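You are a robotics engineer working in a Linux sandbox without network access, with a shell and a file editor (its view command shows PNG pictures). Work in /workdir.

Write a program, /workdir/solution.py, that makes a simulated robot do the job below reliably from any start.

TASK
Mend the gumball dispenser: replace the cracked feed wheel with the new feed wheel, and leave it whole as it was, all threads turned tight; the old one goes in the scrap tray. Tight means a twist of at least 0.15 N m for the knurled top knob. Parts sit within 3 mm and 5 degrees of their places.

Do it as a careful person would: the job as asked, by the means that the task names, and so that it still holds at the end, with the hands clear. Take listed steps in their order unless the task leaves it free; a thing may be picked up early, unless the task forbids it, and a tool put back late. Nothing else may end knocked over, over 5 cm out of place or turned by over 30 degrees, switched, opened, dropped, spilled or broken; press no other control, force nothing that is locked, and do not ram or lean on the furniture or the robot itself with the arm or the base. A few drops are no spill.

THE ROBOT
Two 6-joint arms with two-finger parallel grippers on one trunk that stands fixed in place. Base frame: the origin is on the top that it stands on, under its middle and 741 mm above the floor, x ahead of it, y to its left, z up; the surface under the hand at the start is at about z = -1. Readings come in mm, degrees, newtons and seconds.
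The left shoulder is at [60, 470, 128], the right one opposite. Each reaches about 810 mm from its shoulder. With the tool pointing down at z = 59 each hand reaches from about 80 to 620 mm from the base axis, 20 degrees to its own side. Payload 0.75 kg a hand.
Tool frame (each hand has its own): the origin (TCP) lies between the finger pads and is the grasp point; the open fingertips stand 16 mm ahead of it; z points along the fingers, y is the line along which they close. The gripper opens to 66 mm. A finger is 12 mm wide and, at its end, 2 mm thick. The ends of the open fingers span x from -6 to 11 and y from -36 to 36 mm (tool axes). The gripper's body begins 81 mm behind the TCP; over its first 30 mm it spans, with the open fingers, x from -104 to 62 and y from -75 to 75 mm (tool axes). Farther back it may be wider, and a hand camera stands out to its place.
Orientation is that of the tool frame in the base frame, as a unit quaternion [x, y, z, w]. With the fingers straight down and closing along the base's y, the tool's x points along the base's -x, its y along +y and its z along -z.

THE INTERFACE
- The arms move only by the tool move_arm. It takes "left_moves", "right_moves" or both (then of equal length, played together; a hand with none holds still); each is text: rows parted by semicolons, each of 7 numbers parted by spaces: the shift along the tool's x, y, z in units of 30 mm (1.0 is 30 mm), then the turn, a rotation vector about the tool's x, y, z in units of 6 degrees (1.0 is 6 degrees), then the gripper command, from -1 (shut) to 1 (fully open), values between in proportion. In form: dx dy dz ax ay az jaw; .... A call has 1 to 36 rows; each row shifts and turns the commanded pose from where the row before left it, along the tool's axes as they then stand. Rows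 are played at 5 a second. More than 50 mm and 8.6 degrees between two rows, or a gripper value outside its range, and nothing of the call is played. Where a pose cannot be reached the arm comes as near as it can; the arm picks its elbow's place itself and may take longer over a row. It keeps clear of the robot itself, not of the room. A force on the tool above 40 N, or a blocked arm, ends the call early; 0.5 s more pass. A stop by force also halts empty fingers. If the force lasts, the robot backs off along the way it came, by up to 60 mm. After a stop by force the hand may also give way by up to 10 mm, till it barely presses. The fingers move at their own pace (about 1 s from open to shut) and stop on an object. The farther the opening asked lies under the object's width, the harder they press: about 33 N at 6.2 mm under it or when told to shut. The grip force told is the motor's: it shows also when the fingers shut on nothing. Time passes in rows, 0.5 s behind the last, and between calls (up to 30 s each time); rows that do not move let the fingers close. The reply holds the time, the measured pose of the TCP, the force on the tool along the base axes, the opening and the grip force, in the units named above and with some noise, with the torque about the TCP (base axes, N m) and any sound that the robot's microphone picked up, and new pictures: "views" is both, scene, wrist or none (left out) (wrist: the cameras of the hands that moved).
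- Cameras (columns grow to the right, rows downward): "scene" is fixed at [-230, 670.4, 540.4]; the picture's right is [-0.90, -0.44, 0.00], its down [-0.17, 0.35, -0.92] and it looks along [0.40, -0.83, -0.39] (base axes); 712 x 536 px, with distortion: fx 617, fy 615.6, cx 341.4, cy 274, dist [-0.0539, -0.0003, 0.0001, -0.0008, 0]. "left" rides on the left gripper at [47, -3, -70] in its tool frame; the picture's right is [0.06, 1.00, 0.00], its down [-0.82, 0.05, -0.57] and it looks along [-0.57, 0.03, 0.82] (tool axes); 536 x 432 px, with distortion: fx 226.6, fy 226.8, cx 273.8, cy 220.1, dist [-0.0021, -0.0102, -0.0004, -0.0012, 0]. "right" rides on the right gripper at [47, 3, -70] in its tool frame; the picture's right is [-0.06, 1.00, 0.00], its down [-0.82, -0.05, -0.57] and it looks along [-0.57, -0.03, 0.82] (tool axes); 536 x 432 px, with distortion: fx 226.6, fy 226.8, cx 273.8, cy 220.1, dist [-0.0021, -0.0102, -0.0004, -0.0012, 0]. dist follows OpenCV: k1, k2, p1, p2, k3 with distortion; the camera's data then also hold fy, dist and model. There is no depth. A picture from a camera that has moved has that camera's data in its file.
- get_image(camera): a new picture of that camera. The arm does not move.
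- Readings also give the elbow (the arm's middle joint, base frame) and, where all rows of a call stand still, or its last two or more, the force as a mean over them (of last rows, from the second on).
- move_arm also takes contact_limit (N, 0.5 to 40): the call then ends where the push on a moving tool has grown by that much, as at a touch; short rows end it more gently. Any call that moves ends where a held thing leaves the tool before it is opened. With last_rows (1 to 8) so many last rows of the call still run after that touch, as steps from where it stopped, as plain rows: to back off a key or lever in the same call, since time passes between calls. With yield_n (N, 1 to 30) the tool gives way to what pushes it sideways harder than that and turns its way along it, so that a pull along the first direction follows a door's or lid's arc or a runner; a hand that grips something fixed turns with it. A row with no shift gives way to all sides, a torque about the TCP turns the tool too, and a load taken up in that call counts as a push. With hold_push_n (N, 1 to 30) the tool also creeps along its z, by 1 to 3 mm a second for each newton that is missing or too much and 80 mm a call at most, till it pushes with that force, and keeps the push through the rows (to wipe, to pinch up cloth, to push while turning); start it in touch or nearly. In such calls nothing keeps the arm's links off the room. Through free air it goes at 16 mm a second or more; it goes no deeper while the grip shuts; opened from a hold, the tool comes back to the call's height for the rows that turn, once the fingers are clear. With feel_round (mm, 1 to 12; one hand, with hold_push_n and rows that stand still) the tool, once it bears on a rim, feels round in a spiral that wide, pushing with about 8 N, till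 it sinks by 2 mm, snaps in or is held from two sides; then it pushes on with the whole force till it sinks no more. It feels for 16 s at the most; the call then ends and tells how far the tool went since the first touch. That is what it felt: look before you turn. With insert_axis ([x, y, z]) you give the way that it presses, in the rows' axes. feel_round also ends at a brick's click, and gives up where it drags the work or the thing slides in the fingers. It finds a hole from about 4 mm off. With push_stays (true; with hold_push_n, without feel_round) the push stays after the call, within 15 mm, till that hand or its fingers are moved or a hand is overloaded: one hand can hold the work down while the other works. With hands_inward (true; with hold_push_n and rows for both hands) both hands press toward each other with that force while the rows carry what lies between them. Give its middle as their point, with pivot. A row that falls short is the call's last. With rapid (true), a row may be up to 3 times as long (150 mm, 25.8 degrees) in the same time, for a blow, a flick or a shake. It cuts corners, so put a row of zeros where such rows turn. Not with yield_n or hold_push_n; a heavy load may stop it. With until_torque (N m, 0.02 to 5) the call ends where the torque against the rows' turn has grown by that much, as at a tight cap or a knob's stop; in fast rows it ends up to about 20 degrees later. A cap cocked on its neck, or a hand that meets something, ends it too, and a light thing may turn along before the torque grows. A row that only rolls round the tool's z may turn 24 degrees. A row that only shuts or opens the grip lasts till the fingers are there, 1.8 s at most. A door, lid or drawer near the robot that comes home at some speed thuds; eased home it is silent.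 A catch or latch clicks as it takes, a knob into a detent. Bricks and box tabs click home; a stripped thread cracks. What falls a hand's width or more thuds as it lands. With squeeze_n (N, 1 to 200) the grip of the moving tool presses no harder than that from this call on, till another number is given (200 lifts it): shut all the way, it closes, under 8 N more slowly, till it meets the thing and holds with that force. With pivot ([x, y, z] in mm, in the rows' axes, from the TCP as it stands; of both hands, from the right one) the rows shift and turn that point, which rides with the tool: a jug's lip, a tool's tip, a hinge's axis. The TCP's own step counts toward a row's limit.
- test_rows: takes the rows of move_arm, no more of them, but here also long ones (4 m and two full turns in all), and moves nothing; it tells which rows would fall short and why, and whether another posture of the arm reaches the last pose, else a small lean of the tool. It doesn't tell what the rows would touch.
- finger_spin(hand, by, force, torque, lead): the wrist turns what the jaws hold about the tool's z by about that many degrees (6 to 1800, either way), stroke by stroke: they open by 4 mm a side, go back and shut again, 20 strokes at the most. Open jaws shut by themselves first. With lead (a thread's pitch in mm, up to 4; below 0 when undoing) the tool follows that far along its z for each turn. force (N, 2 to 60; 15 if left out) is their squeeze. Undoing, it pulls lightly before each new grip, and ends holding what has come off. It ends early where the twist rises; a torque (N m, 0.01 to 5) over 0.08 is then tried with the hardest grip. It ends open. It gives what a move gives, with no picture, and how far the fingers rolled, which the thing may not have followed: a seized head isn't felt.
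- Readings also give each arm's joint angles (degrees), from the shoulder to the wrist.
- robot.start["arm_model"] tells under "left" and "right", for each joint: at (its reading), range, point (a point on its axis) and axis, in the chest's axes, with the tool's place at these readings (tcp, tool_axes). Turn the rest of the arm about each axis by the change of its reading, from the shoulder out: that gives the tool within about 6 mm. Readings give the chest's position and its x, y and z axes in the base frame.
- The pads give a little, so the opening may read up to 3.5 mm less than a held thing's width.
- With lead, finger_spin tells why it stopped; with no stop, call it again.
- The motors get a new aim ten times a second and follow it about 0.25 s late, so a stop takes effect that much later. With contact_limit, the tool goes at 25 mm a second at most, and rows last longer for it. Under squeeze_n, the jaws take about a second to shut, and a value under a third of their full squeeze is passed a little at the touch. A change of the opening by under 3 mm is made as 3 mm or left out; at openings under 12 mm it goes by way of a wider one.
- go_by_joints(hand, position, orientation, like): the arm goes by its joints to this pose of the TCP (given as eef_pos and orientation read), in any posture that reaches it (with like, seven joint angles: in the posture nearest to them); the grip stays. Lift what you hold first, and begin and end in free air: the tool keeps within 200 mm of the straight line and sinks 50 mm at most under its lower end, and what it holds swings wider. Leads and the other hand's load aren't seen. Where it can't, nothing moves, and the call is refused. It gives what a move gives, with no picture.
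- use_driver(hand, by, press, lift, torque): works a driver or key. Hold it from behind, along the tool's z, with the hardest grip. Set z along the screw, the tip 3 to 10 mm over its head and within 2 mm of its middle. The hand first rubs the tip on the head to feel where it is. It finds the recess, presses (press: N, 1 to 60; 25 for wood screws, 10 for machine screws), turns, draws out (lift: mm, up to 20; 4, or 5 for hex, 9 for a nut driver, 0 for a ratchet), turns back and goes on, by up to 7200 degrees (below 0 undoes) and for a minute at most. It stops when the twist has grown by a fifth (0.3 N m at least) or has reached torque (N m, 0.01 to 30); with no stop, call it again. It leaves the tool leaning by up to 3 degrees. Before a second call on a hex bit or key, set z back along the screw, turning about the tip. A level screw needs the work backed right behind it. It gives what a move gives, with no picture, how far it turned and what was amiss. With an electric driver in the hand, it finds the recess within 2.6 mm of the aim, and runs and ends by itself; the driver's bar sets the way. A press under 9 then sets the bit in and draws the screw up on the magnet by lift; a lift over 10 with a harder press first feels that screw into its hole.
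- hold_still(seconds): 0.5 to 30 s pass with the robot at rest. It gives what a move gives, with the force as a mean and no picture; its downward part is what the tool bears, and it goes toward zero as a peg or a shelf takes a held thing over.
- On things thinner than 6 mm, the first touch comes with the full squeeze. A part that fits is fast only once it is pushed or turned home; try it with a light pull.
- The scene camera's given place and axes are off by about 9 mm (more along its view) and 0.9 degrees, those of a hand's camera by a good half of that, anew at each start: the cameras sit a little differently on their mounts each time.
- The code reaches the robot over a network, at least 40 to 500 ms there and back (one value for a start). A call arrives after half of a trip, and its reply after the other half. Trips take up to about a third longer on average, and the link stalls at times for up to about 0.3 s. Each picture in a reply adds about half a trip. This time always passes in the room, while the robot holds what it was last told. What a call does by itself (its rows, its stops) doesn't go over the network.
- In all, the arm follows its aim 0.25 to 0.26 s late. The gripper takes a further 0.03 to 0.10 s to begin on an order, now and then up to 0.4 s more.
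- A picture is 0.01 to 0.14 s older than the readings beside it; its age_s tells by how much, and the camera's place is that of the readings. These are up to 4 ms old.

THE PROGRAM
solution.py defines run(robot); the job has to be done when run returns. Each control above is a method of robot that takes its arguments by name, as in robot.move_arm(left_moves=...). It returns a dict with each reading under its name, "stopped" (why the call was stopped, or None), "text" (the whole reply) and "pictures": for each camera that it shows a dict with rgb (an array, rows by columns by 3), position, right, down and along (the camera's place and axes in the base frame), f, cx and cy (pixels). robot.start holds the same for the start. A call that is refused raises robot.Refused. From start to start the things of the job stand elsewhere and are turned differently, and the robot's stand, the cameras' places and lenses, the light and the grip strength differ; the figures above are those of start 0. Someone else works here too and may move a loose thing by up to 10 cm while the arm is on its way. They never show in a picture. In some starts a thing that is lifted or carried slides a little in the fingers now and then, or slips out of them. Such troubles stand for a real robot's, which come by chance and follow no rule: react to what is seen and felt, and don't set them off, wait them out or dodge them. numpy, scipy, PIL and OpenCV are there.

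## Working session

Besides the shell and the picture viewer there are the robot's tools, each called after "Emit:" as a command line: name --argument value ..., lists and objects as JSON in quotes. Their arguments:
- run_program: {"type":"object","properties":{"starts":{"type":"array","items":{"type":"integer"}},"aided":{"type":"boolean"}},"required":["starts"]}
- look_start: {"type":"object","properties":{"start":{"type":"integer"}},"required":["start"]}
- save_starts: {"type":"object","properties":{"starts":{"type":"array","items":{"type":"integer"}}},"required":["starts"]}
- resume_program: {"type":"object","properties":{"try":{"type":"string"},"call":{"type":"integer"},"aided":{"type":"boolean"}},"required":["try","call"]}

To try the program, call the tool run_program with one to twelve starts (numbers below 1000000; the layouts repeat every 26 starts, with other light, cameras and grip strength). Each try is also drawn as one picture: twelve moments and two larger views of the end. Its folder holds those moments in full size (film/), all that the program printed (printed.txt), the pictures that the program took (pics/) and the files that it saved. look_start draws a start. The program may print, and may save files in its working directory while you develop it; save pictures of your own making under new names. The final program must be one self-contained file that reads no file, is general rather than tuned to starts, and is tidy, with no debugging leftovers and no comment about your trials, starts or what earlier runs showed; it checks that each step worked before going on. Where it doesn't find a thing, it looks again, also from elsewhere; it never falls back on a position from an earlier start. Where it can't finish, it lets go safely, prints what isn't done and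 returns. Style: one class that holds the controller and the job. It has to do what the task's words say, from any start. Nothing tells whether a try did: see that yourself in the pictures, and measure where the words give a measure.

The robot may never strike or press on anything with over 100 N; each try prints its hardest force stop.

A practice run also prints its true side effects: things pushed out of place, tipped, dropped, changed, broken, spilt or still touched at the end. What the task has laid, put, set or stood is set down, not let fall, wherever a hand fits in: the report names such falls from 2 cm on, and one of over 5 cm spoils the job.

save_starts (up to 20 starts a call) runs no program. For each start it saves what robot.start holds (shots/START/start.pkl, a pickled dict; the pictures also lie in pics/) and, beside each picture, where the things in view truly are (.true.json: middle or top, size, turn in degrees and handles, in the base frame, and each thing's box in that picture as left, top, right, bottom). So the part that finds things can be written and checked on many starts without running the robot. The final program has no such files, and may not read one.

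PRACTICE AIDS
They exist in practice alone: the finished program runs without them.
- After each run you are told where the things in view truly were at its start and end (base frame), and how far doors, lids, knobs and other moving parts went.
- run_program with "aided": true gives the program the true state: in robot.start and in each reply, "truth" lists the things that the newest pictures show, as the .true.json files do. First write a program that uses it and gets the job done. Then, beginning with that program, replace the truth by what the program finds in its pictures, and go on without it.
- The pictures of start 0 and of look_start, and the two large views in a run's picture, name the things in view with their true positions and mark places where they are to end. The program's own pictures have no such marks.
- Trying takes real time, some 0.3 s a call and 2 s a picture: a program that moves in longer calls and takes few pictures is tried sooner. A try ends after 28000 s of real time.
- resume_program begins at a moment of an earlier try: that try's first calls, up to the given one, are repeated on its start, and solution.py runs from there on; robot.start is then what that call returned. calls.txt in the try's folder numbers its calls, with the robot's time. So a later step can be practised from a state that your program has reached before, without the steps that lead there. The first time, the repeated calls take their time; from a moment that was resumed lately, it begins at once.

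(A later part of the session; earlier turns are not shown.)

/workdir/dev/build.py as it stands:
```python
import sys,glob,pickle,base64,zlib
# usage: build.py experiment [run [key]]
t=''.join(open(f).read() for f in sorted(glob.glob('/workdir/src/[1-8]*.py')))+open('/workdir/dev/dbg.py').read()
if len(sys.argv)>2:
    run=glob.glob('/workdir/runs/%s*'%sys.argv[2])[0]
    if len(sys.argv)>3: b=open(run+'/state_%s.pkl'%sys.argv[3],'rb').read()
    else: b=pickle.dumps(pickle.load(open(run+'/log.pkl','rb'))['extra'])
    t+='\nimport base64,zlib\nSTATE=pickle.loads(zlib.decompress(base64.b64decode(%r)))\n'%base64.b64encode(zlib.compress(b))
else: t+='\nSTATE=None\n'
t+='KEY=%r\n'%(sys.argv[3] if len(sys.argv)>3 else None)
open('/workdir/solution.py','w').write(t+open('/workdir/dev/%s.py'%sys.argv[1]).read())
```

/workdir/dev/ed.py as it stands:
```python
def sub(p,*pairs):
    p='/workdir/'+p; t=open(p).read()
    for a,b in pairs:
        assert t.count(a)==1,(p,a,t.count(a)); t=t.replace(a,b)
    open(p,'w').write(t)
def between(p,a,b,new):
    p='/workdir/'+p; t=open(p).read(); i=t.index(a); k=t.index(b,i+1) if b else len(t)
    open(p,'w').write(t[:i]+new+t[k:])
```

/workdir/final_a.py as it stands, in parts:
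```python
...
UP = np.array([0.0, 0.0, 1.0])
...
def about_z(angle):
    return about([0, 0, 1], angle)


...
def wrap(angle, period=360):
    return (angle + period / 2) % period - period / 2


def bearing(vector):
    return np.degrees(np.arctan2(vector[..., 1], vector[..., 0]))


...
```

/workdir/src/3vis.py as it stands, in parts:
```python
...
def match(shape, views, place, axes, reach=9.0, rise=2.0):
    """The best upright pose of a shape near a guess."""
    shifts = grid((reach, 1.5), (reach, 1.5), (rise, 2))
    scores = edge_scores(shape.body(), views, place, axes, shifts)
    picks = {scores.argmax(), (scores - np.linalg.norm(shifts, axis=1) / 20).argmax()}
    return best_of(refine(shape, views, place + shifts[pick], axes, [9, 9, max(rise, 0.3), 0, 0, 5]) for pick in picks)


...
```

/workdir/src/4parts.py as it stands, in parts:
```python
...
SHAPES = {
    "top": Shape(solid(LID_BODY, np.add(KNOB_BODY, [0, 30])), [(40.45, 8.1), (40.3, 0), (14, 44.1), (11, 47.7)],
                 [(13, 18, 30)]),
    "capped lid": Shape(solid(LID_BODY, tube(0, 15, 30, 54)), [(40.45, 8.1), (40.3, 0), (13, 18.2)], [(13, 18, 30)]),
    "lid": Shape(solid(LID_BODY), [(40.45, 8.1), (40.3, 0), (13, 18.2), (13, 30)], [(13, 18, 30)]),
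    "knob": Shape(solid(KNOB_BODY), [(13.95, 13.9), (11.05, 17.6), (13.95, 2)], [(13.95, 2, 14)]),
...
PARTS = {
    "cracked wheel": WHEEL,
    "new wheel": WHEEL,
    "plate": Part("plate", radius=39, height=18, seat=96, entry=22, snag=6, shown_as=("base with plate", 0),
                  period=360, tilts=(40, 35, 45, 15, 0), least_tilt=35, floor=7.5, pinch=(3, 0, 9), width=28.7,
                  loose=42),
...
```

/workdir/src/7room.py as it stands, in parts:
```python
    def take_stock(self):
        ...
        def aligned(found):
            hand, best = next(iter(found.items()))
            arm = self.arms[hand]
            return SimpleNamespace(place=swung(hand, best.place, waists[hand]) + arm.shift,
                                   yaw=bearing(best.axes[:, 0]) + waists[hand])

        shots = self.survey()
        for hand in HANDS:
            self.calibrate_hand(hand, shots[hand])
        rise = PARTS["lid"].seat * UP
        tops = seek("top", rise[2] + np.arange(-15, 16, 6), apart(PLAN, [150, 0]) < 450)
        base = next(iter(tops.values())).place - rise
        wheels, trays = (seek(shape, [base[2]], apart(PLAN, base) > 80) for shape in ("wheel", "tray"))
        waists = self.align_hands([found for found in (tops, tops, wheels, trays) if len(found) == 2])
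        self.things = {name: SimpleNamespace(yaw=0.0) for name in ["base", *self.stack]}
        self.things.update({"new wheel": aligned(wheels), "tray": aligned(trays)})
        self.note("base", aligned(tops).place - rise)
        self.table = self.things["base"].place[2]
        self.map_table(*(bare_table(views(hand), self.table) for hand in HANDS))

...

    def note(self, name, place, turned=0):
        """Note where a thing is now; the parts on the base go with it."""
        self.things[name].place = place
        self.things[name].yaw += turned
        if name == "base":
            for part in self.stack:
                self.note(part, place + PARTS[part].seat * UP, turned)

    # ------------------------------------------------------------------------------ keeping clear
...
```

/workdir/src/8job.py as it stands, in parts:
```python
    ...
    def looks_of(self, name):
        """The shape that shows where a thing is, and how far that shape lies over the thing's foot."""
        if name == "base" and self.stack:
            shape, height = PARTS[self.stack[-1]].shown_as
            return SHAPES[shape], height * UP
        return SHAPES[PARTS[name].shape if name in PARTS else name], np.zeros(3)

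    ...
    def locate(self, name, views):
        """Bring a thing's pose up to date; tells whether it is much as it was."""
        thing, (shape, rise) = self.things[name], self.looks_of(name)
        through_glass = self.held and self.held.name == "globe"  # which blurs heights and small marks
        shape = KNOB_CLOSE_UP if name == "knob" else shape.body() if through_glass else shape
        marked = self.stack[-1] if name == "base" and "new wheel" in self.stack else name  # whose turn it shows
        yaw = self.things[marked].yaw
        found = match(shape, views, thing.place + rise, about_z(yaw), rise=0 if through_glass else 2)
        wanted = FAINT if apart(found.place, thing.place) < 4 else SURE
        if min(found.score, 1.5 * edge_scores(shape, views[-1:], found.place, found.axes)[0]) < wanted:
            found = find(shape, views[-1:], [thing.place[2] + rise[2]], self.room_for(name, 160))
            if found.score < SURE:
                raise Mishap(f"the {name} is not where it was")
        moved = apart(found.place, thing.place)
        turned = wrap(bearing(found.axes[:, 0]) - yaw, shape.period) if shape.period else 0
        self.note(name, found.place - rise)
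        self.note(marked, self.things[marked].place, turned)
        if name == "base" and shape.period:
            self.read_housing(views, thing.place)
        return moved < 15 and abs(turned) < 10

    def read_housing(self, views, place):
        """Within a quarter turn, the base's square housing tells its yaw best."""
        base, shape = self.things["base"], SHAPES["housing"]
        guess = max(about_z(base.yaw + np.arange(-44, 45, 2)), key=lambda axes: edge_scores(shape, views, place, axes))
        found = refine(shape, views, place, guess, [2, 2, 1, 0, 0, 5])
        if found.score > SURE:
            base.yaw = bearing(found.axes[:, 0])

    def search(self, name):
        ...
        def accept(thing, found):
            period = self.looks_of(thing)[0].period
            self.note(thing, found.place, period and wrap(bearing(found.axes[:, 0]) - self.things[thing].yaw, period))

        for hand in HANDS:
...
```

```bash
cd /workdir && cat src/6arm.py; cat dev/a19.py dev/a20.py
```

```text
# Poses from which a hand surveys the table, given for the right one:
# bearing from the shoulder, distance, and the tool's azimuth, tilt and roll.
SURVEY = [(5, 240, 5, 0, 0), (35, 220, 35, 0, 0), (65, 160, 65, 0, 0), (95, 150, 95, 0, 0), (85, 290, 85, 5, 45),
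          (75, 370, 35, 40, 0), (60, 390, 60, 55, 0), (42, 370, 85, 48, 0), (60, 350, 60, 25, 0),
          (55, 340, 55, 5, -50), (40, 380, 70, 15, 0), (25, 300, 85, 20, 0)]
SURVEY_HEIGHT = 325
# Balls that cover the gripper, fingertips first: x, y, z in the tool frame, and radius.
HAND_BALLS = [(2, -20, 0, 17), (2, 20, 0, 17), (0, -25, -50, 26), (0, 25, -50, 26), (-10, -50, -105, 28),
              (-10, 50, -105, 28), (42, 0, -90, 22), (-95, 0, -117, 28), (-55, 0, -125, 25), (0, 0, -150, 38)]
# Upright cylinders that cover the mast's foot and the arms' bases: x, y, radius, height.
ROBOT_BLOCKS = [(0, 0, 54, 60), (0, 0, 45, 115), (60, 470, 78, 170), (60, -470, 78, 170),
                (-60, 470, 85, 85), (-60, -470, 85, 85)]
MAST_RADIUS, MAST_LEAN = 29, np.array([-0.35, 0, 0])
# What covers the table and is no part of the job is taken for a card this high that leans away.
WALL_HEIGHT, WALL_LEAN = 275, np.array([0.25, 0, 0])
HOVER = 70  # how far behind a grasp the tool stands to look
# Where to try next when a part does not find its way in.
PECKS = np.vstack([np.zeros(3), 1.6 * heading(np.array([0, 180, 90, 270])), 3 * heading(np.arange(30, 360, 60))])
TOUCH = 9  # an upward force (N) that is more than the joints' friction
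TRIES = 6
SURE, FAINT = 0.4, 0.25  # the least scores at which a shape counts as found, and as still where it is expected


def survey_pose(hand, toward, distance, azimuth, tilt, roll):
    mirror = -SIDE[hand]
    return (SHOULDER[hand] * [1, 1, 0] + distance * heading(mirror * toward) + SURVEY_HEIGHT * UP,
            tool_axes(mirror * azimuth, tilt, mirror * roll))


def row_text(shift, spin, opening):
    return " ".join(f"{value:.6f}" for value in (*shift / 30, *spin / 6, opening / 33 - 1))


class Mishap(Exception):
    """A step went wrong and may be tried again."""


class GumballRepair:
    """The controller of the two arms and the job."""

    def __init__(self, robot):
        self.robot = robot
        self.reading = robot.start
        self.arms = {hand: SimpleNamespace(calibration=np.zeros(12), shift=np.zeros(3), nominal=None, opening=66.0)
                     for hand in HANDS}
        self.worker = None  # the hand that is at work
        self.held = None  # the part in it, and its pose in the tool frame
        self.things = {}  # where each thing was last seen: the place of its foot, and its yaw
        self.stack = ["cracked wheel", "plate", "globe", "lid", "knob"]
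        self.free_thread = 0  # how far the knob can be turned before it bears on the lid
        self.survey_offsets = itertools.cycle([0, -6, 3, -3])
        self.table = 0.0
        self.floor_gap = self.wall_gap = None  # maps of the distance to what isn't bare table
        for hand in HANDS:
            self.anchor(hand)

    # ------------------------------------------------------------------------------ arm control

    def joints(self, hand):
        return read_joints(self.reading, hand) + self.arms[hand].calibration[:6]

    def pose(self, hand):
        place, axes = forward(hand, self.joints(hand))
        return place + self.arms[hand].shift, axes

    def angles_for(self, hand, place, axes):
        return inverse(hand, place - self.arms[hand].shift, axes)

    def aim_for(self, hand, q):
        """The pose to ask for so that the soft joints end at q, against friction, weight and the wanted push."""
        arm = self.arms[hand]
        lift = slopes(lambda angles: np.mean(arm_points(hand, angles)[1:3], axis=0), q)[1][2]
        lead = arm.bias + arm.way * DEAD_BAND + lift * (SAG - np.degrees(arm.push / 1000) / STIFFNESS)
        return forward(hand, q - arm.calibration[:6] + lead)

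    def anchor(self, hand):
        """Rows build on the robot's own aim, which drifts, and isn't known at the start or after a stop: set it."""
        arm = self.arms[hand]
        arm.goal, arm.way, arm.bias, arm.push = self.joints(hand), np.zeros(6), np.zeros(6), 0
        place, axes = arm.aim = self.aim_for(hand, arm.goal)
        with suppress(self.robot.Refused):
            self.reading = self.robot.go_by_joints(hand=hand, position=place.tolist(),
                                                   orientation=Rotation.from_matrix(axes).as_quat().tolist(),
                                                   like=list(self.reading[hand + "_joint angles"]))

    def send(self, rows, **options):
        try:
            self.reading = self.robot.move_arm(**{hand + "_moves": ";".join(rows[hand]) for hand in rows}, **options)
            trouble = self.reading["stopped"] or "out of reach" in self.reading["text"] and "out of reach"
        except self.robot.Refused as refusal:
            trouble = repr(refusal)
        if trouble:
            for hand in rows:
                self.anchor(hand)
            raise Mishap(f"the arm stopped short: {trouble}")

    def rows_for(self, hand, path):
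        arm, rows = self.arms[hand], []
        for q in path:
            arm.way = np.where(np.abs(q - arm.goal) > 0.02, np.sign(q - arm.goal), arm.way)
            arm.goal = q
            place, axes = self.aim_for(hand, q)
            rows.append(row_text((place - arm.aim[0]) @ arm.aim[1], turn_vector(arm.aim[1].T @ axes), arm.opening))
            arm.aim = place, axes
        return rows

    def play(self, paths, free=True, **options):
        """Play joint paths of equal length. In free air, each joint's lag is learnt on the way."""
        for first in range(0, len(next(iter(paths.values()))), 36):
            before = {hand: self.arms[hand].goal for hand in paths}
            self.send({hand: self.rows_for(hand, path[first:first + 36]) for hand, path in paths.items()}, **options)
            for hand in paths:
                arm = self.arms[hand]
                arm.bias += LEARNING * free * (np.abs(arm.goal - before[hand]) > 0.02) * (arm.goal - self.joints(hand))

    def swing(self, goals):
        count = max(len(swing_path(hand, self.arms[hand].goal, goal)) for hand, goal in goals.items())
        self.play({hand: swing_path(hand, self.arms[hand].goal, goal, count) for hand, goal in goals.items()})

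    def line(self, hand, place, axes, step=12.0, **options):
        """Move the tool straight, by `step` a row."""
        arm = self.arms[hand]
        self.play({hand: line_path(hand, arm.goal, place - arm.shift, axes, step)}, **options)

    def settle(self, hand, place, axes, level, height, tries=10):
        """Nudge the joints till the tool is at a pose, sparing those that stick and jump."""
        arm = self.arms[hand]
        bias_limits = arm.bias - 0.3 - DEAD_BAND / 2, arm.bias + 0.3 + DEAD_BAND / 2

        def misses(q):
            at, turned = forward(hand, q)
            return np.r_[(at + arm.shift - place) / [level, level, height], turn_vector(turned @ axes.T) / 0.9]

        for _ in range(tries):
            if self.reading[hand + "_wrist_force"][2] > 1.3 * TOUCH:  # it bears on something: go no deeper
                place = np.r_[place[:2], max(place[2], self.pose(hand)[0][2] + height)]
            q = self.joints(hand)
            miss, jacobian = slopes(misses, q)
            if max(np.hypot(*miss[:2]), abs(miss[2]), np.linalg.norm(miss[3:])) < 1:
                return True
            for moving in ([0, 3, 4, 5], [0, 2, 3, 4, 5], [0, 1, 2, 3, 4, 5]):
                change = np.zeros(6)
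                change[moving] = -np.linalg.lstsq(jacobian[:, moving], miss, rcond=None)[0]
                if np.linalg.norm(miss + jacobian @ change) < 0.75:
                    break
            nudged = np.abs(change) > 0.03
            target = np.where(nudged, q + change, arm.goal)
            arm.goal = np.where(nudged, q, arm.goal)
            self.play({hand: [target]})
            arm.bias = np.clip(arm.bias, *bias_limits)
        return False

    def lower(self, hand, place, axes, slack):
        """Lower the tool till it is held up or `slack` under a place; gives its height over that place."""
        step = 0.9 + 0.0054 * apart(place, SHOULDER[hand])  # the farther out, the softer the arm
        height = self.pose(hand)[0][2] - place[2]
        reached, aim = [np.inf, height], place
        while reached[-1] > -slack:
            height -= step
            self.line(hand, aim + height * UP, axes, free=False)
            miss = self.pose(hand)[0] - place
            reached.append(miss[2])
            lag, push = (reached[-1] - height) / step, self.reading[hand + "_wrist_force"][2]
            if push > 2 * TOUCH or reached[-3] - reached[-1] < 0.7 * step and lag > (1.4 if push > TOUCH else 4):
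                self.line(hand, aim + max(reached[-1] - step / 2, height + step) * UP, axes, free=False)
                break
            if reached[-2] - reached[-1] > step / 2:
                aim = place + np.clip(aim - place - miss * [0.4, 0.4, 0], -1.5, 1.5)
        return reached[-1]

    def press(self, hand, push):
        """Bear straight down with a force on what the hand grips."""
        arm = self.arms[hand]
        arm.goal, arm.push = self.joints(hand), push
        arm.way = np.array([0, 1, 1, 0, 0, 0]) * bool(push)
        arm.bias = np.zeros(6)
        self.play({hand: [arm.goal]})

    def roll(self, hand, angle, step=20.0):
        """Turn the last joint alone to an angle; gives the twist that it is left with."""
        arm = self.arms[hand]
        change = angle - arm.goal[5]
        count = int(abs(change) / step) + 1
        self.send({hand: [row_text(np.zeros(3), change / count * UP, arm.opening)] * count})
        arm.aim, arm.goal = (arm.aim[0], arm.aim[1] @ about_z(change)), np.r_[arm.goal[:5], angle]
        return -read_pose(self.reading, hand)[1][:, 2] @ self.reading[hand + "_torque"]

    def rest(self, hands, **options):
        self.send({hand: [row_text(np.zeros(3), np.zeros(3), self.arms[hand].opening)] for hand in hands}, **options)

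    def set_opening(self, hand, opening):
        self.arms[hand].opening = opening
        self.rest([hand])

    # ----------------------------------------------------------------------------------- seeing

    def snap(self, hands):
        self.rest(hands, views="wrist")
        return {hand: SimpleNamespace(picture=self.reading["pictures"][hand], q=read_joints(self.reading, hand),
                                      width=self.reading[hand + "_width"]) for hand in hands}

    def view_of(self, hand, shot, load=None):
        arm = self.arms[hand]
        place, axes = hand_camera(hand, shot.q, arm.nominal, arm.calibration)
        mount = camera_mount(arm.nominal, arm.calibration)
        hidden = finger_mask(shot.picture, mount, shot.width)
        if load:
            hidden |= shape_mask(SHAPES[PARTS[load.name].shape], shot.picture, mount, load.place, load.axes)
        return make_view(shot.picture, (place + arm.shift, axes), hidden, 2 if load and load.name == "globe" else 1)

    def look(self, hand, past_load=True):
        return self.view_of(hand, self.snap([hand])[hand], past_load and self.held)

    def calibrate_hand(self, hand, shots):
        arm, mounts = self.arms[hand], []
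        for shot in shots:
            (place, axes), camera = forward(hand, shot.q), told_camera(shot.picture)
            mounts.append(np.r_[(camera[0] - place) @ axes, turn_vector(axes.T @ camera[1])])
        mount = np.mean(mounts, axis=0)
        arm.nominal = mount[:3], turn(mount[3:])
        calibration, agreeing = calibrate(hand, shots, arm.nominal, *find_fingers([s.picture for s in shots]))
        if agreeing < 200:
            raise Mishap(f"the {hand} hand's camera could not be calibrated")
        arm.goal = arm.goal + (calibration - arm.calibration)[:6]
        arm.calibration, arm.shift = calibration, np.zeros(3)

    def survey(self):
        """Pictures of the table from both hands, from other places each time."""
        shots, offset = [], next(self.survey_offsets)
        for toward, *stop in SURVEY:
            self.swing({hand: self.angles_for(hand, *survey_pose(hand, toward + offset, *stop)) for hand in HANDS})
            shots.append(self.snap(HANDS))
        return {hand: [pair[hand] for pair in shots] for hand in HANDS}
exec(open('/workdir/dev/tools.py').read())
import re
for r in sys.argv[1:]:
  for d in sorted(glob.glob('/workdir/runs/%03d_*'%int(r))):
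    s=d.split('start')[1]; L=log(r,s); o=open(d+'/out.txt').read(); out=[]
    marks={k:int(c) for c,k in re.findall(r'\[(\d+)\] === STATE (\w+)',o)}
    T={}; hist=[]
    for _,_,e in L:
        T.update({t['name']:t for t in e.get('truth') or [] if 'centre' in t}); hist.append(dict(T))
    if len(hist)<40: continue
    b0=hist[30]['red machine base']['yaw']
    for k in ('plate_aside','plate_seat','globe_seat','lid_seat','tighten','end'):
        if k in marks:
            T=hist[marks[k]-1]; b=T['red machine base']['yaw']
            out.append('%s b%+d w%+d p%+d'%(k[:7],wrap(b-b0),wrap(T[('new','cracked')[k=='plate_aside']+' feed wheel']['yaw']-b,120),wrap(T['brush plate']['yaw']-b)*(k!='plate_seat')))
    print(s,' | '.join(out),'g%+d l%+d'%(wrap(T['gumball globe']['yaw']-b),wrap(T['globe lid']['yaw']-b)))
# events: plate-vs-base jumps and base turns while the globe is on
exec(open('/workdir/dev/tools.py').read())
N=('red machine base','new feed wheel','brush plate','gumball globe','globe lid','knurled top knob')
for r in sys.argv[1:]:
  for d in sorted(glob.glob('/workdir/runs/%03d_*'%int(r))):
    s=d.split('start')[1]; L=log(r,s); last=None; T={}; prev=''
    for i,(n,k,e) in enumerate(L):
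        T.update({t['name']:t for t in e.get('truth') or [] if 'centre' in t})
        if not all(x in T for x in N): continue
        h='left' if 'left_moves' in k else 'right'
        y=np.array([T[x]['yaw'] for x in N]); on=np.linalg.norm(np.subtract(T[N[3]]['centre'],T[N[2]]['centre'])-[0,0,37])<6
        line='%d %s w%.1f F%s T%.2f'%(i+1,'/'.join(e['stack'][-4:-1][-3:])[-22:],e[h+'_width'],np.round(e[h+'_wrist_force']).astype(int),e[h+'_torque'][2])
        if last is not None and on:
            c=wrap(y-last)
            if abs(c[0])>1.5 or abs(c[2]-c[0])>2.5: print(s,line,'dyaw',c.astype(int),'kz',T[N[5]]['centre'][2]-T[N[0]]['centre'][2],'tilt',T[N[0]]['tilt'],'<-',prev)
        last=y; prev=line
```

```bash
cd /workdir && python3 dev/a19.py 30; cat src/3vis.py | sed -n 1,330p
```

```text
104 plate_a b+0 w+0 p+0 | plate_s b+0 w-2 p+0 | globe_s b+0 w-2 p+0 | lid_sea b+0 w-2 p+0 | tighten b+0 w-2 p+0 | end b+0 w-2 p+0 g+0 l+12
161 plate_a b+0 w+0 p+0 | plate_s b+0 w+0 p+0 | globe_s b+0 w+0 p+1 | lid_sea b+0 w+0 p+1 | tighten b+0 w-1 p+1 | end b+0 w-1 p+1 g+0 l-13
216 plate_a b-1 w-11 p+12 | plate_s b-1 w-1 p+0 | globe_s b-1 w-3 p-1 | lid_sea b-1 w-3 p-1 | tighten b-1 w-3 p-1 | end b-2 w-3 p-1 g-1 l+0
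245 plate_a b+0 w-3 p+39 | end b+0 w-34 p+39 g-20 l-9
300 plate_a b+0 w+0 p+0 | plate_s b+0 w+0 p+0 | globe_s b+0 w+0 p+0 | lid_sea b+0 w+0 p+0 | tighten b+0 w+0 p+0 | end b+0 w+0 p+0 g+1 l+5
433 plate_a b+0 w+0 p+0 | plate_s b+0 w-2 p+0 | globe_s b+0 w-2 p+0 | lid_sea b+0 w-1 p+0 | tighten b+0 w-2 p+0 | end b+0 w-1 p+0 g+0 l+1

# ------------------------------------------------------------------- fitting shapes to pictures


@dataclass
class Shape:
    """A turned part, told by radius and height over its foot."""
    section: np.ndarray  # its opaque cross-section
    rings: list  # (r, z) edges, the plainest first
    walls: list = ()  # (r, z0, z1) upright cylinders
    holes: list = ()  # (distance, bearing, r, z) off-centre circles
    bars: list = ()  # (r, x0, x1, y, z) level cylinders
    ball: tuple = ()  # (r, z of its middle, z0, z1)
    openings: list = ()  # (r, z) of the rims within which one can see through it
    sides: tuple = (0, 0)  # half lengths of straight pieces that make the rings rounded rectangles
    period: int = 0  # the turn after which it looks the same, or 0 if it is round

    def body(self):
        return replace(self, holes=(), bars=(), period=self.period * any(self.sides))

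    def marks(self):
        """Its holes and its bars as shapes of their own."""
        shapes = Shape(self.section, [], holes=self.holes), Shape(self.section, [], bars=self.bars)
        return [shape for shape in shapes if shape.holes or shape.bars]


def solid(*outlines):
    """A cross-section at four cells to the mm, from polygons of (r, z)."""
    section = np.zeros((1200, 320), np.uint8)
    for polygon in outlines:
        cv2.fillPoly(section, [np.round((np.array(polygon) + [0, 20]) * 4).astype(np.int32)], 1)
    return cv2.erode(section, np.ones((3, 3))) > 0


def circle(middle, radius, first=(1, 0, 0), second=(0, 1, 0)):
    angle = np.linspace(0, 2 * np.pi, int(12 + 2.2 * radius), endpoint=False)[:, None]
    return (middle + radius * (np.cos(angle) * first + np.sin(angle) * second),
            np.cos(angle) * second - np.sin(angle) * first)


def ring(shape, radius, z):
    points, along = circle(z * UP, radius)
    edges = [(points + np.sign(points + 1e-6) * [*shape.sides, 0], along)]
    for axis, side in itertools.product((0, 1), (-1, 1)):
        ticks = np.arange(-shape.sides[axis], shape.sides[axis], 2.5)[:, None] * np.eye(3)[axis]
        out = side * (shape.sides[1 - axis] + radius) * np.eye(3)[1 - axis]
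        edges.append((z * UP + out + ticks, np.tile(np.eye(3)[axis], (len(ticks), 1))))
    return tuple(map(np.vstack, zip(*edges)))


def flanks(start, end, radius, eye):
    """The two edges that a cylinder shows."""
    length, along = np.linalg.norm(end - start), unit(end - start)
    toward = eye - start - along * (along @ (eye - start))
    share = min(radius / np.linalg.norm(toward), 1)
    line = start + np.linspace(1, length - 1, min(30, int(length / 1.3)))[:, None] * along
    sideways = np.sqrt(1 - share ** 2) * np.cross(along, unit(toward))
    return [(line + radius * (share * unit(toward) + side * sideways), np.tile(along, (len(line), 1)))
            for side in (-1, 1)]


def outline(shape, eye):
    """Points and directions of the edges that show from `eye`, all in the part's frame."""
    edges = [ring(shape, r, z) for r, z in shape.rings]
    edges += [circle(far * heading(angle) + z * UP, r) for far, angle, r, z in shape.holes]
    for r, low, high in shape.walls:
        edges += flanks(low * UP, high * UP, r, eye)
    for r, near, far, y, z in shape.bars:
        edges += flanks(np.array([near, y, z]), np.array([far, y, z]), r, eye)
    if shape.ball:
        r, z, low, high = shape.ball
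        toward = eye - z * UP
        share, level = r * r / (toward @ toward), unit(np.cross(toward, UP))
        if share < 1:
            upward = np.cross(level, unit(toward))
            points, along = circle(z * UP + share * toward, r * np.sqrt(1 - share), level, upward)
            keep = (points[:, 2] > low) & (points[:, 2] < high)
            edges.append((points[keep], along[keep]))
    points, along = map(np.vstack, zip(*edges))
    ray = points[:, None] + unit(eye - points)[:, None] * (np.linspace(0.8, 11, 60) ** 2)[:, None]
    hidden = shape.section[np.clip((ray[..., 2] + 20) * 4 + 0.5, 0, 1199).astype(int),
                           np.minimum(np.hypot(ray[..., 0], ray[..., 1]) * 4 + 0.5, 319).astype(int)].any(axis=1)
    return points[~hidden], along[~hidden]


def shape_mask(shape, picture, camera, place, axes):
    """The pixels that a shape hides."""
    def pixels(points):
        return project(picture, camera, place + points @ axes.T).astype(np.int32)

    mask = np.zeros(picture["rgb"].shape[:2], np.uint8)
    cv2.fillConvexPoly(mask, cv2.convexHull(pixels(outline(shape, (camera[0] - place) @ axes)[0])), 1)
    openings = [pixels(ring(shape, r, z)[0]) for r, z in shape.openings]
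    for opening in openings:
        cv2.fillPoly(mask, [opening], 0)
    return ndimage.binary_dilation(cv2.polylines(mask, openings, True, 1, 5), iterations=5)


def edge_grain(image):
    """Direction of the edges as a doubled angle, of length near 1 where they are clear."""
    dx, dy = (cv2.Sobel(image, -1, *order, scale=1 / 8) for order in ((1, 0), (0, 1)))
    xx, yy, xy = (dx * dx).sum(axis=2), (dy * dy).sum(axis=2), (dx * dy).sum(axis=2)
    return np.dstack([xx - yy, 2 * xy]) / (xx + yy + 40)[..., None]


def make_view(picture, camera, blocked, contrast=1):
    """A picture with its camera, its usable pixels and the direction of its edges."""
    image = cv2.GaussianBlur(picture["rgb"].astype(np.float32), (0, 0), 0.7) * contrast
    usable = np.pad(~blocked[3:-3, 3:-3], 3).astype(np.float32)
    return SimpleNamespace(picture=picture, camera=camera, image=image, usable=usable,
                           grain=edge_grain(image) * usable[..., None])


def seen_edges(shape, view, place, axes):
    """The shape's visible edge points (part frame), their pixels, and their normals in the picture."""
    points, along = outline(shape, (view.camera[0] - place) @ axes)
    pixels = project(view.picture, view.camera, place + points @ axes.T)
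    along = project(view.picture, view.camera, place + (points + 0.1 * along) @ axes.T) - pixels
    return points, pixels, unit(along[:, ::-1] * [1, -1] + 1e-9)


def edge_scores(shape, views, place, axes, shifts=np.zeros((1, 3)), least_points=1):
    """How well (up to 1) the pictures show the shape's edges, for each shift of its place."""
    total, count, wanted = 0, 0, 0
    for view in views:
        points, _, normal = seen_edges(shape, view, place, axes)
        pixels = project(view.picture, view.camera, place + points @ axes.T + shifts[:, None])
        doubled = np.c_[normal[:, 0] ** 2 - normal[:, 1] ** 2, 2 * normal[:, 0] * normal[:, 1]]
        total = total + (sample(view.grain, pixels) * doubled).sum(axis=(1, 2))
        count = count + sample(view.usable, pixels).sum(axis=1)
        wanted += len(points)
    return total / np.maximum(count, 0.3 * wanted + least_points)


def grid(*spans):
    """All shifts for per-axis (reach, step)."""
    ticks = [np.arange(-round(reach / step), round(reach / step) + 1) * step for reach, step in spans]
    return np.stack(np.meshgrid(*ticks, indexing="ij"), -1).reshape(-1, len(spans)).astype(float)


def edge_offsets(view, pixels, normal, reach):
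    """Distance along each normal to the likeliest edge, and a weight for it."""
    steps = np.arange(-reach - 1.5, reach + 1.6, 0.5)
    line = pixels[:, None] + normal[:, None] * steps[:, None]
    sideways = (normal[:, ::-1] * [1, -1])[:, None]
    colours = sum(sample(view.image, line + k * sideways) for k in (-1, 0, 1)) / 3
    light = colours ** 2 / (2 * colours.mean(axis=(1, 2), keepdims=True) + 1)  # blur is even in linear light
    change, steps = np.linalg.norm(light[:, 2:] - light[:, :-2], axis=2), steps[2:-2]
    before, here, after = change[:, :-2], change[:, 1:-1], change[:, 2:]
    merit = (here >= before) * (here > after) * here / (here + 12) * np.exp(-(steps / reach) ** 2)
    best = (np.arange(len(pixels)), merit.argmax(axis=1))
    before, here, after = before[best], here[best], after[best]
    offset = steps[best[1]] + 0.25 * (before - after) / np.minimum(before - 2 * here + after, -1e-6)
    usable = sample(view.usable, line).min(axis=1) > 0.5
    return np.clip(offset, -reach, reach), usable * (merit[best] > 0) * here ** 2 / (here ** 2 + 60)


def fit(shape, views, place, axes, spread, reaches=(5, 4, 3, 2, 2, 1.5, 1.5)):
    """Pull a pose onto the pictures' edges. `spread`: how far each shift and turn may be off."""
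    def posed(change):
        return place + change[:3], turn(change[3:]) @ axes

    shape = replace(shape, bars=())  # their glints would mislead
    change, stiffness = np.zeros(6), np.diag(1 / np.maximum(spread, 1e-4))
    for reach in reaches:
        rows, wanted = [stiffness], [-stiffness @ change]
        for view in views:
            points, pixels, normal = seen_edges(shape, view, *posed(change))
            offset, weight = edge_offsets(view, pixels, normal, reach)
            weight = weight / (1 + (offset / (0.5 * reach)) ** 2)

            def across(other):
                at, turned = posed(other)
                return (project(view.picture, view.camera, at + points @ turned.T) * normal).sum(axis=1)

            rows.append(slopes(across, change)[1] * weight[:, None])
            wanted.append(offset * weight)
        change = change + np.linalg.lstsq(np.vstack(rows), np.concatenate(wanted), rcond=None)[0]
    return posed(change)


def refine(shape, views, place, axes, spread, play=180):
    """Fit a shape's body, then turn it by up to `play` till its marks show; gives the pose with its score."""
    place, axes = fit(shape.body(), views, place, axes, spread)
    if shape.holes:
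        angles = grid((min(play, shape.period / 2), 2))[:, 0]
        votes = [sum(edge_scores(marks, views, place, turned, least_points=15)[0] for marks in shape.marks())
                 for turned in axes @ about_z(angles)]
        axes = axes @ about_z(angles[np.argmax(votes * (1 + 0.2 * np.exp(-(angles / 6) ** 2)))])
        place, axes = fit(shape, views, place, axes, spread, reaches=(4, 3, 2, 1.5, 1.5))
    return SimpleNamespace(place=place, axes=axes, score=edge_scores(shape, views, place, axes)[0])


def best_of(matches):
    return max(matches, key=lambda found: found.score)


def match(shape, views, place, axes, reach=9.0, rise=2.0):
    """The best upright pose of a shape near a guess."""
    shifts = grid((reach, 1.5), (reach, 1.5), (rise, 2))
    scores = edge_scores(shape.body(), views, place, axes, shifts)
    picks = {scores.argmax(), (scores - np.linalg.norm(shifts, axis=1) / 20).argmax()}
    return best_of(refine(shape, views, place + shifts[pick], axes, [9, 9, max(rise, 0.3), 0, 0, 5]) for pick in picks)


# ------------------------------------------------------------------------- the table seen from above

CELL = 2.0
PLAN = np.stack(np.meshgrid(np.arange(-160, 680, CELL), np.arange(-660, 660, CELL), [0.0], indexing="ij"), -1)[:, :, 0]


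def on_plan(values, places):
    """Values of a map at places."""
    cells = np.clip((places[..., :2] - PLAN[0, 0, :2]) / CELL + 0.5, 0, np.subtract(values.shape, 1)).astype(int)
    return values[cells[..., 0], cells[..., 1]]


def plan_view(view, z):
    """A picture laid out on the level plane at height z, and the cells that it covers."""
    coarse = project(view.picture, view.camera, PLAN[::4, ::4] + [1.5 * CELL, 1.5 * CELL, z])
    pixels = cv2.resize(coarse.astype(np.float32), PLAN.shape[1::-1])
    return cv2.remap(view.image, pixels, None, cv2.INTER_LINEAR), cv2.remap(view.usable, pixels, None, 0) > 0.5


def likely_poses(shape, views, z, allowed, count=5):
    """Upright poses at height z, within the allowed cells, where the shape's plainest ring shows best."""
    radius, height = shape.rings[0]
    grain, seen = 0, 0
    for view in views:
        image, covered = plan_view(view, z + height)
        grain = grain + edge_grain(cv2.GaussianBlur(image, (0, 0), 0.8) / 2) @ [1, 1j] * covered
        seen = seen + covered
    grain = grain / (seen + 0.25 * len(views))
    turns = about_z(np.arange(0, shape.period, 6.0) if any(shape.sides) else np.zeros(1))
    points, along = ring(shape, radius, 0)
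    votes = []
    for axes in turns:
        kernel = np.zeros((101, 101), complex)
        rows, columns = np.round(50 - (points @ axes.T)[:, :2] / CELL).astype(int).T
        np.add.at(kernel, (rows, columns), ((along @ axes.T)[:, :2] @ [1, 1j]) ** 2)
        votes.append(signal.fftconvolve(grain, kernel, "same").real * allowed)
    best, poses = np.max(votes, axis=0), []
    for _ in range(count):
        cell = np.unravel_index(best.argmax(), best.shape)
        poses.append((PLAN[cell] + z * UP, turns[np.argmax([vote[cell] for vote in votes])]))
        best[apart(PLAN, PLAN[cell]) < 9] = 0
    return poses


def find(shape, views, heights, allowed):
    """The best match of a shape that stands anywhere in the allowed cells."""
    shifts = grid((4, 2), (4, 2), (0, 1))
    poses = [pose for z in heights for pose in likely_poses(shape, views, z, allowed)]
    poses.sort(key=lambda pose: -edge_scores(shape.body(), views, *pose, shifts).max())
    return best_of(match(shape, views, *pose, reach=4.5) for pose in poses[:3])


def shared_grain(images, masks):
    """The cells where the masked parts of several plan views show the same fine pattern."""
    def blur(values, sigma):
        return cv2.GaussianBlur(np.asarray(values, np.float32), (0, 0), sigma)

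    total, squares = 0, 0
    for image, mask in zip(images, masks):
        mask = ndimage.binary_erosion(mask, iterations=2)
        shade = np.log(image[..., 2] + 12) * mask
        pattern = (blur(shade, 1) / (blur(mask, 1) + 1e-6) - blur(shade, 4) / (blur(mask, 4) + 1e-6)) * mask
        pattern /= np.sqrt(blur(pattern ** 2, 3) + 0.004 ** 2)
        total, squares = total + pattern, squares + pattern ** 2
    return blur(total ** 2 - squares, 4) > 2 + 0.8 * blur(squares, 4)


def bare_table(views, z):
    """The cells where several pictures agree on the table's grain and colour."""
    images, covers = zip(*(plan_view(view, z) for view in views))
    tints = [np.log(image[..., :2] + 12) - np.log(image[..., 2:] + 12) for image in images]
    flat = shared_grain(images, covers) & (apart(PLAN, [100, 0]) < 300)
    usual = np.median(np.vstack([tint[covered & flat] for tint, covered in zip(tints, covers)]), axis=0)
    masks = []
    for tint, covered in zip(tints, covers):
        strength = tint @ usual / (usual @ usual)
        off_hue = np.linalg.norm(tint - strength[..., None] * usual, axis=2)
        masks.append(covered & (abs(strength - 1.3) < 0.85) & (off_hue < 0.12))
    return shared_grain(images, masks)
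```

```bash
cd /workdir && cat > /tmp/e.py <<'EOF'
exec(open('/workdir/dev/ed.py').read())
sub('src/7room.py',
('''    def note(self, name, place, turned=0):
        """Note where a thing is now; the parts on the base go with it."""
        self.things[name].place = place
        self.things[name].yaw += turned
        if name == "base":
            for part in self.stack:
                self.note(part, place + PARTS[part].seat * UP, turned)
''','''    def note(self, name, place):
        """Note where a thing is now; the parts on the base go with it."""
        self.things[name].place = place
        if name == "base":
            for part in self.stack:
                self.note(part, place + PARTS[part].seat * UP)
'''),
('''        self.things = {name: SimpleNamespace(yaw=0.0) for name in ["base", *self.stack]}
        self.things.update({"new wheel": aligned(wheels), "tray": aligned(trays)})
''','''        self.things = {name: SimpleNamespace(yaw=0.0) for name in self.stack}
        self.things.update({"base": SimpleNamespace(yaw=None), "new wheel": aligned(wheels), "tray": aligned(trays)})
'''))
sub('src/8job.py',
('''        marked = self.stack[-1] if name == "base" and "new wheel" in self.stack else name  # whose turn it shows
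        yaw = self.things[marked].yaw
        found = match(shape, views, thing.place + rise, about_z(yaw), rise=0 if through_glass else 2)
''','''        top = self.things[self.stack[-1]] if name == "base" and self.stack else thing  # whose turn the shape shows
        found = match(shape, views, thing.place + rise, about_z(top.yaw), rise=0 if through_glass else 2)
'''),
('''        turned = wrap(bearing(found.axes[:, 0]) - yaw, shape.period) if shape.period else 0
        self.note(name, found.place - rise)
        self.note(marked, self.things[marked].place, turned)
''','''        turned = wrap(bearing(found.axes[:, 0]) - top.yaw, shape.period) if shape.period else 0
        top.yaw += turned
        self.note(name, found.place - rise)
'''),
('''        """Within a quarter turn, the base's square housing tells its yaw best."""
        base, shape = self.things["base"], SHAPES["housing"]
''','''        """The square housing tells the base's yaw best; the plate, and later the outlet, tell which side is in front."""
        base, shape = self.things["base"], SHAPES["housing"]
        base.yaw = self.things["plate"].yaw if base.yaw is None else base.yaw
'''),
('''            period = self.looks_of(thing)[0].period
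            self.note(thing, found.place, period and wrap(bearing(found.axes[:, 0]) - self.things[thing].yaw, period))
''','''            period, known = self.looks_of(thing)[0].period, self.things[thing]
            known.place = found.place
            known.yaw += wrap(bearing(found.axes[:, 0]) - known.yaw, period) if period else 0
'''))
EOF
python3 /tmp/e.py; grep -n "note(" src/*.py dev/e12.py dev/build.py | head -20; awk 'length>120' src/*.py; cat dev/e12.py | head -120
```

```text
src/7room.py:30:        self.note("base", aligned(tops).place - rise)
src/7room.py:49:    def note(self, name, place):
src/7room.py:54:                self.note(part, place + PARTS[part].seat * UP)
src/8job.py:33:        self.note(name, found.place - rise)
src/8job.py:251:        self.note("base", base.place)
        """The square housing tells the base's yaw best; the plate, and later the outlet, tell which side is in front."""
def run(robot):
    j=begin(robot)
    if STATE:
        order=['stock','unscrew','knob_aside','lid_aside','globe_aside','plate_aside','cracked_tray','new_seat','plate_seat','globe_seat','lid_seat','knob_seat','tighten']
        skip=[order.index(KEY)]; att=j.attempt
        def attempt(*a):
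            skip[0]-=1
            return True if skip[0]>=0 else att(*a)
        GumballRepair.attempt=lambda s,*a:attempt(*a)
    try: j.mend(); save_state(j,'end'); tr('base','new','plate','globe','lid','knob','cracked','tray')
    except Exception: say(traceback.format_exc()[-900:].replace('\n ','\n>')); save_state(j,'fail')
    finally: dump()
```

```bash
cd /workdir && cat > /tmp/e.py <<'EOF'
exec(open('/workdir/dev/ed.py').read())
sub('src/8job.py',
('''"""The square housing tells the base's yaw best; the plate, and later the outlet, tell which side is in front."""''',
'''"""The square housing tells the base's yaw best; the plate, and later the outlet, tell its front."""'''))
EOF
python3 /tmp/e.py; awk 'length>120' src/*.py; python3 dev/build.py e12; python3 -c "import ast;ast.parse(open('solution.py').read())"
```

```text
(no output)
```

Emit:
run_program --starts '[245,517]' --aided true

```text
start 245: the program ran to its end; ended at 2733 s after 1306 calls; force stops 0; side effects: none; picture: runs/031_start245/film.png
truly, at the start (base frame, mm): red machine base middle [5.0, 134.0, 108.0], turned -98.0 degrees; new feed wheel middle [114.0, -179.0, 9.0], turned -12.0 degrees; brush plate middle [8.0, 134.0, 99.0], turned -98.0 degrees; gumball globe middle [8.0, 134.0, 136.0], turned -98.0 degrees; globe lid middle [8.0, 134.0, 199.0], turned -98.0 degrees; knurled top knob middle [8.0, 134.0, 223.0], turned -98.0 degrees; cracked feed wheel middle [8.0, 134.0, 97.0], turned -98.0 degrees; scrap tray top [52.0, 287.0, -2.0], turned -8.0 degrees; gumball refill jar middle [421.0, 487.0, 59.0], turned -94.0 degrees; leaflet middle [310.0, -267.0, 127.0], turned -84.0 degrees
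truly, at the end (base frame, mm): red machine base middle [10.0, 136.0, 108.0], turned -99.0 degrees; new feed wheel middle [12.0, 135.0, 97.0], turned -99.0 degrees; brush plate middle [13.0, 135.0, 99.0], turned -98.0 degrees; gumball globe middle [12.0, 136.0, 136.0], turned -100.0 degrees; globe lid middle [12.0, 135.0, 199.0], turned -109.0 degrees; knurled top knob middle [12.0, 135.0, 223.0], turned 170.0 degrees; cracked feed wheel middle [52.0, 287.0, 13.0], turned -109.0 degrees; scrap tray top [52.0, 287.0, -2.0], turned -8.0 degrees; gumball refill jar middle [421.0, 487.0, 59.0], turned -94.0 degrees; leaflet middle [310.0, -267.0, 127.0], turned -84.0 degrees; scrap tray middle [52.0, 287.0, 8.0], turned -98.0 degrees
Trouble: the plate has turned under the globe.
Trouble: the new wheel is not in line with the outlet.
The dispenser is mended.

start 517: the program ran to its end; ended at 1455 s after 694 calls; force stops 0; side effects: none; picture: runs/031_start517/film.png
truly, at the start (base frame, mm): red machine base middle [165.0, -59.0, 112.0], turned -19.0 degrees; new feed wheel middle [20.0, -240.0, 13.0], turned -144.0 degrees; brush plate middle [166.0, -57.0, 103.0], turned -19.0 degrees; gumball globe middle [166.0, -57.0, 140.0], turned -19.0 degrees; globe lid middle [166.0, -57.0, 203.0], turned -19.0 degrees; knurled top knob middle [166.0, -57.0, 227.0], turned -19.0 degrees; cracked feed wheel middle [166.0, -57.0, 101.0], turned -19.0 degrees; scrap tray top [207.0, 265.0, 2.0], turned -31.0 degrees; scrap tray middle [207.0, 265.0, 12.0], turned -121.0 degrees; leaflet middle [366.0, -404.0, 130.0], turned -79.0 degrees; gumball refill jar middle [534.0, 303.0, 63.0], turned -94.0 degrees
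truly, at the end (base frame, mm): red machine base middle [165.0, -59.0, 112.0], turned -19.0 degrees; new feed wheel middle [166.0, -57.0, 101.0], turned -138.0 degrees; brush plate middle [166.0, -58.0, 103.0], turned -19.0 degrees; gumball globe middle [165.0, -57.0, 140.0], turned -19.0 degrees; globe lid middle [166.0, -58.0, 203.0], turned -12.0 degrees; knurled top knob middle [-4.0, 124.0, 12.0], turned -45.0 degrees; cracked feed wheel middle [206.0, 265.0, 17.0], turned -59.0 degrees; scrap tray top [207.0, 265.0, 2.0], turned -31.0 degrees; leaflet middle [366.0, -404.0, 130.0], turned -79.0 degrees; gumball refill jar middle [534.0, 303.0, 63.0], turned -94.0 degrees; scrap tray middle [207.0, 265.0, 12.0], turned -121.0 degrees
Trouble: the fingers missed the knob.
Trouble: the knob is nowhere to be seen.
Trouble: the knob is nowhere to be seen.
Trouble: the knob is nowhere to be seen.
Trouble: the knob is nowhere to be seen.
Trouble: the knob is nowhere to be seen.
Not done: tighten the knob; check the plate.
```

```bash
cd /workdir && python3 dev/sum.py 31; python3 dev/a19.py 31; python3 dev/a20.py 31; tail -60 runs/031_start517/out.txt | cut -c1-220; cat dev/a12.py; cat dev/show.py
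```

```text
245 t2732 n1306 wheel+0 plate+1 gap 6.86 0.16 6.81 0.59 | 5 6 5 4 6 3 3 10 3 5 9 17 18 22 24 28 29  3 9 7 2 2 5 2 3 6 7 6 15 19 22 21 26 33
     [915] ..XX put_on Mishap('the new wheel is not in line with the outlet')
     [917] SEARCH new wheel
517 t1454 n694 wheel+1 plate+0 gap 5.98 |
     [546] ..XX grip_knob Mishap('the fingers missed the knob')
     [552] SEARCH knob
     [579] .XX search Mishap('the knob is nowhere to be seen')
     [581] SEARCH knob
     [607] .XX search Mishap('the knob is nowhere to be seen')
     [609] SEARCH knob
     [635] .XX search Mishap('the knob is nowhere to be seen')
     [637] SEARCH knob
     [663] .XX search Mishap('the knob is nowhere to be seen')
     [665] SEARCH knob
     [691] .XX search Mishap('the knob is nowhere to be seen')
     MOVED 529 knurled top knob [75. 52. 13.] [ -4. 124.  12.] 86
245 plate_a b-1 w-10 p-14 | plate_s b-1 w+0 p+0 | globe_s b-1 w+0 p+1 | lid_sea b-1 w+0 p+1 | tighten b-1 w+0 p+1 | end b-1 w+0 p+1 g-1 l-10
517 plate_a b+0 w+0 p+0 | plate_s b+0 w+1 p+0 | globe_s b+0 w+1 p+0 | lid_sea b+0 w+1 p+0 | tighten b+0 w+1 p+0 | end b+0 w+1 p+0 g+0 l+7
245 442 lower/line/play w46.3 F[-2 -1 12] T0.06 dyaw [  0   2 -10   0   0   0] kz -105.0 tilt 0 <- 441 lower/line/play w45.8 F[-1 -3  6] T0.00
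245 443 lower/line/play w46.4 F[-1  0 17] T0.09 dyaw [ 0  0 -3  0  0  0] kz -105.0 tilt 0 <- 442 lower/line/play w46.3 F[-2 -1 12] T0.06
[423] ..gauge#52 [57.1  0.1 97.5] d [-0.8 -0.3  0.3] [-0.1 -0.9  0. ] lean 0.56 s 0.61 w 48.60
[428] ...match#53 base with plate 2 d [-1.4 -0.1 -0. ] yaw -0.00 s 0.71
[430] ..gauge#54 [57.1 -0.2 97.7] d [ 0.  -0.3  0.2] [ 0.2 -0.1 -0.1] lean 0.47 s 0.59 w 48.60
[433] ..gauge#55 [57.2 -0.3 97.8] d [ 0.  -0.1  0.1] [ 0. -0. -0.] lean 0.51 s 0.60 w 48.90
[443] ..lower 1.92 10 side 1.71 lag 1.98 [1.3 4.  7.  1.7] F (4 4 12 15 -4) end [-0.5 -0.1  2. ]
[448] ..match#56 seated globe 1 d [-0.4 -0.1  0.7] yaw -0.00 s 0.73
[448]    truth (base [165. -60. 112.] -19 0) (globe [165. -58. 140.] -19 0)
[448] === STATE lid_seat t 884.90
[448] .plan {hand:left tilt:20 azimuth:40 target:seat place:[162.1 -60.3 186.4] yaw:0.00 cost:4.52}
[454] ....match#57 lid 1 d [ 0.  -0.1  0.4] yaw -0.00 s 0.72
[456] ....match#58 lid 2 d [ 0.1 -0.  -0. ] yaw -0.00 s 0.73
[465] ..gauge#59 [13.1  0.1 38. ] d [-0.1 -0.6  0.8] [ 0.3 -0.3 -0.1] lean 0.28 s 0.75 w 23.40
[471] ...match#60 seated globe 2 d [ 0.7 -0.5  0.5] yaw 0.00 s 0.67
[473] ..gauge#61 [13.3  0.2 37.8] d [ 0.2  0.1 -0.2] [-0.3  0.7  0.1] lean 1.61 s 0.73 w 23.40
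[475] ..gauge#62 [13.3  0.1 37.7] d [-0.  -0.  -0.1] [ 0.1 -0.  -0. ] lean 0.29 s 0.70 w 23.40
[485] ..lower -2.59 10 side 2.06 lag 0.41 [-0.9 -0.3  1.1  0. ] F (6 5 5 5 5) end [ 0.3 -0.6 -2.6]
[486] ..gauge#63 [13.4  0.2 37.8] d [0.1 0.  0.1] [-0.2  0.2  0.1] lean 0.28 s 0.72 w 23.40
[493] ..lower 0.05 7 side 0.65 lag 7.13 [ 7.1  9.8 13.6  7.1] F (5 7 8 9 -7) end [0.4 1.5 5.2]
[498] ..match#64 lid 1 d [0.1 1.4 0.4] yaw -0.00 s 0.71
[498]    truth (base [165. -59. 112.] -19 0) (lid [165. -56. 203.] -11 0)
[498] === STATE knob_seat t 973.40
[498] .plan {hand:left tilt:20 azimuth:20 target:seat place:[162.9 -60.8 222.4] yaw:260.00 cost:5.24}
[502] ....match#65 knob 1 d [ 1.4  1.9 -0.4] yaw 0.00 s 0.55
[504] ....match#66 knob 2 d [-0.3  0.   0.6] yaw 0.00 s 0.58
[511] ..gauge#67 [ 6.5  0.  18.4] d [ 0.4  0.6 -2. ] [ 0.1  0.7 -0. ] lean 1.08 s 0.71 w 27.30
[517] ...match#68 lid 2 d [-0.1  1.6  0.5] yaw -0.00 s 0.77
[519] ..gauge#69 [ 6.5  0.1 18.5] d [-0.   0.1  0.1] [-0.2  0.5  0.1] lean 0.91 s 0.69 w 27.30
[521] ..gauge#70 [ 6.6  0.1 18.4] d [ 0.1 -0.  -0.1] [ 0.1 -0.  -0. ] lean 0.24 s 0.65 w 27.30
[528] ..lower 0.64 7 side 2.67 lag 3.37 [ 3.4  7.1 11.1  4.4] F (6 6 9 10 -7) end [0.4 1.3 3.2]
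[529] ...   !! move_arm (heard: thud) None
[533] ..match#71 capped lid 1 d [ 0.7 -1.6 -0.2] yaw -0.00 s 0.82
[533]    truth (base [165. -59. 112.] -19 0) (knob [ -4. 124.  12.] -45 86)
[533] === STATE tighten t 1040.10
[539] ...match#72 capped lid 1 d [-0.5 -0.7  0.1] yaw -0.00 s 0.91
[541] ...match#73 capped lid 2 d [-0.1  0.1 -0.1] yaw 0.00 s 0.89
[546] ..XX grip_knob Mishap('the fingers missed the knob')
[546] CLEAR knob
[546]    truth (base [165. -59. 112.] -19 0) (knob [ -4. 124.  12.] -45 86)
[552] SEARCH knob
[579] .XX search Mishap('the knob is nowhere to be seen')
[579] CLEAR knob
[579]    truth (base [165. -59. 112.] -19 0) (knob [ -4. 124.  12.] -45 86)
[581] SEARCH knob
[607] .XX search Mishap('the knob is nowhere to be seen')
[607] CLEAR knob
[607]    truth (base [165. -59. 112.] -19 0) (knob [ -4. 124.  12.] -45 86)
[609] SEARCH knob
[635] .XX search Mishap('the knob is nowhere to be seen')
[635] CLEAR knob
[635]    truth (base [165. -59. 112.] -19 0) (knob [ -4. 124.  12.] -45 86)
[637] SEARCH knob
[663] .XX search Mishap('the knob is nowhere to be seen')
[663] CLEAR knob
[663]    truth (base [165. -59. 112.] -19 0) (knob [ -4. 124.  12.] -45 86)
[665] SEARCH knob
[691] .XX search Mishap('the knob is nowhere to be seen')
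[691] CLEAR knob
[691]    truth (base [165. -59. 112.] -19 0) (knob [ -4. 124.  12.] -45 86)
[694] === STATE end t 1454.90
[694]    truth (base [165. -59. 112.] -19 0) (new [166. -57. 101.] -138 0) (plate [166. -58. 103.] -19 0) (globe [165. -57. 140.] -19 0) (lid [166. -58. 203.] -12 0) (knob [ -4. 124.  12.] -45 86) (cracked [206. 265.  17
exec(open('/workdir/dev/tools.py').read())
np.set_printoptions(precision=1)
L=log(*sys.argv[1:3])
for i in range(int(sys.argv[3])-1,int(sys.argv[4])):
    n,k,d=L[i]; h='left' if 'left_moves' in k or k.get('hand')=='left' else 'right'; a=d['arms'][h]; p=forward(h,read_joints(d,h)+a['cal'][:6])[0]+a['shift']
    print(i+1,d['stack'][-3][:6],p,'F',*[round(x) for x in d[h+'_wrist_force']],'w',d[h+'_width'],*['%s %d %d %d y%d t%d'%(w,*t['centre'],t['yaw'],t['tilt']) for w in sys.argv[5:] for t in d.get('truth') or [] if t['name'].split()[0 if 'wheel' in t['name'] else -1]==w and 'centre' in t])
# show.py run start idx...  -> overlays
exec(open('/workdir/dev/tools.py').read())
S=seen(*sys.argv[1:3]); ims=[]
for k in sys.argv[3:]:
    nm,V,p,R=S[int(k.rstrip('f'))]
    for v in V: ims.append(overlay(SHAPES[nm],unpack(v),p,R,420,pad=150 if k.endswith('f') else 14))
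sheet(ims,min(4,len(ims)))
```

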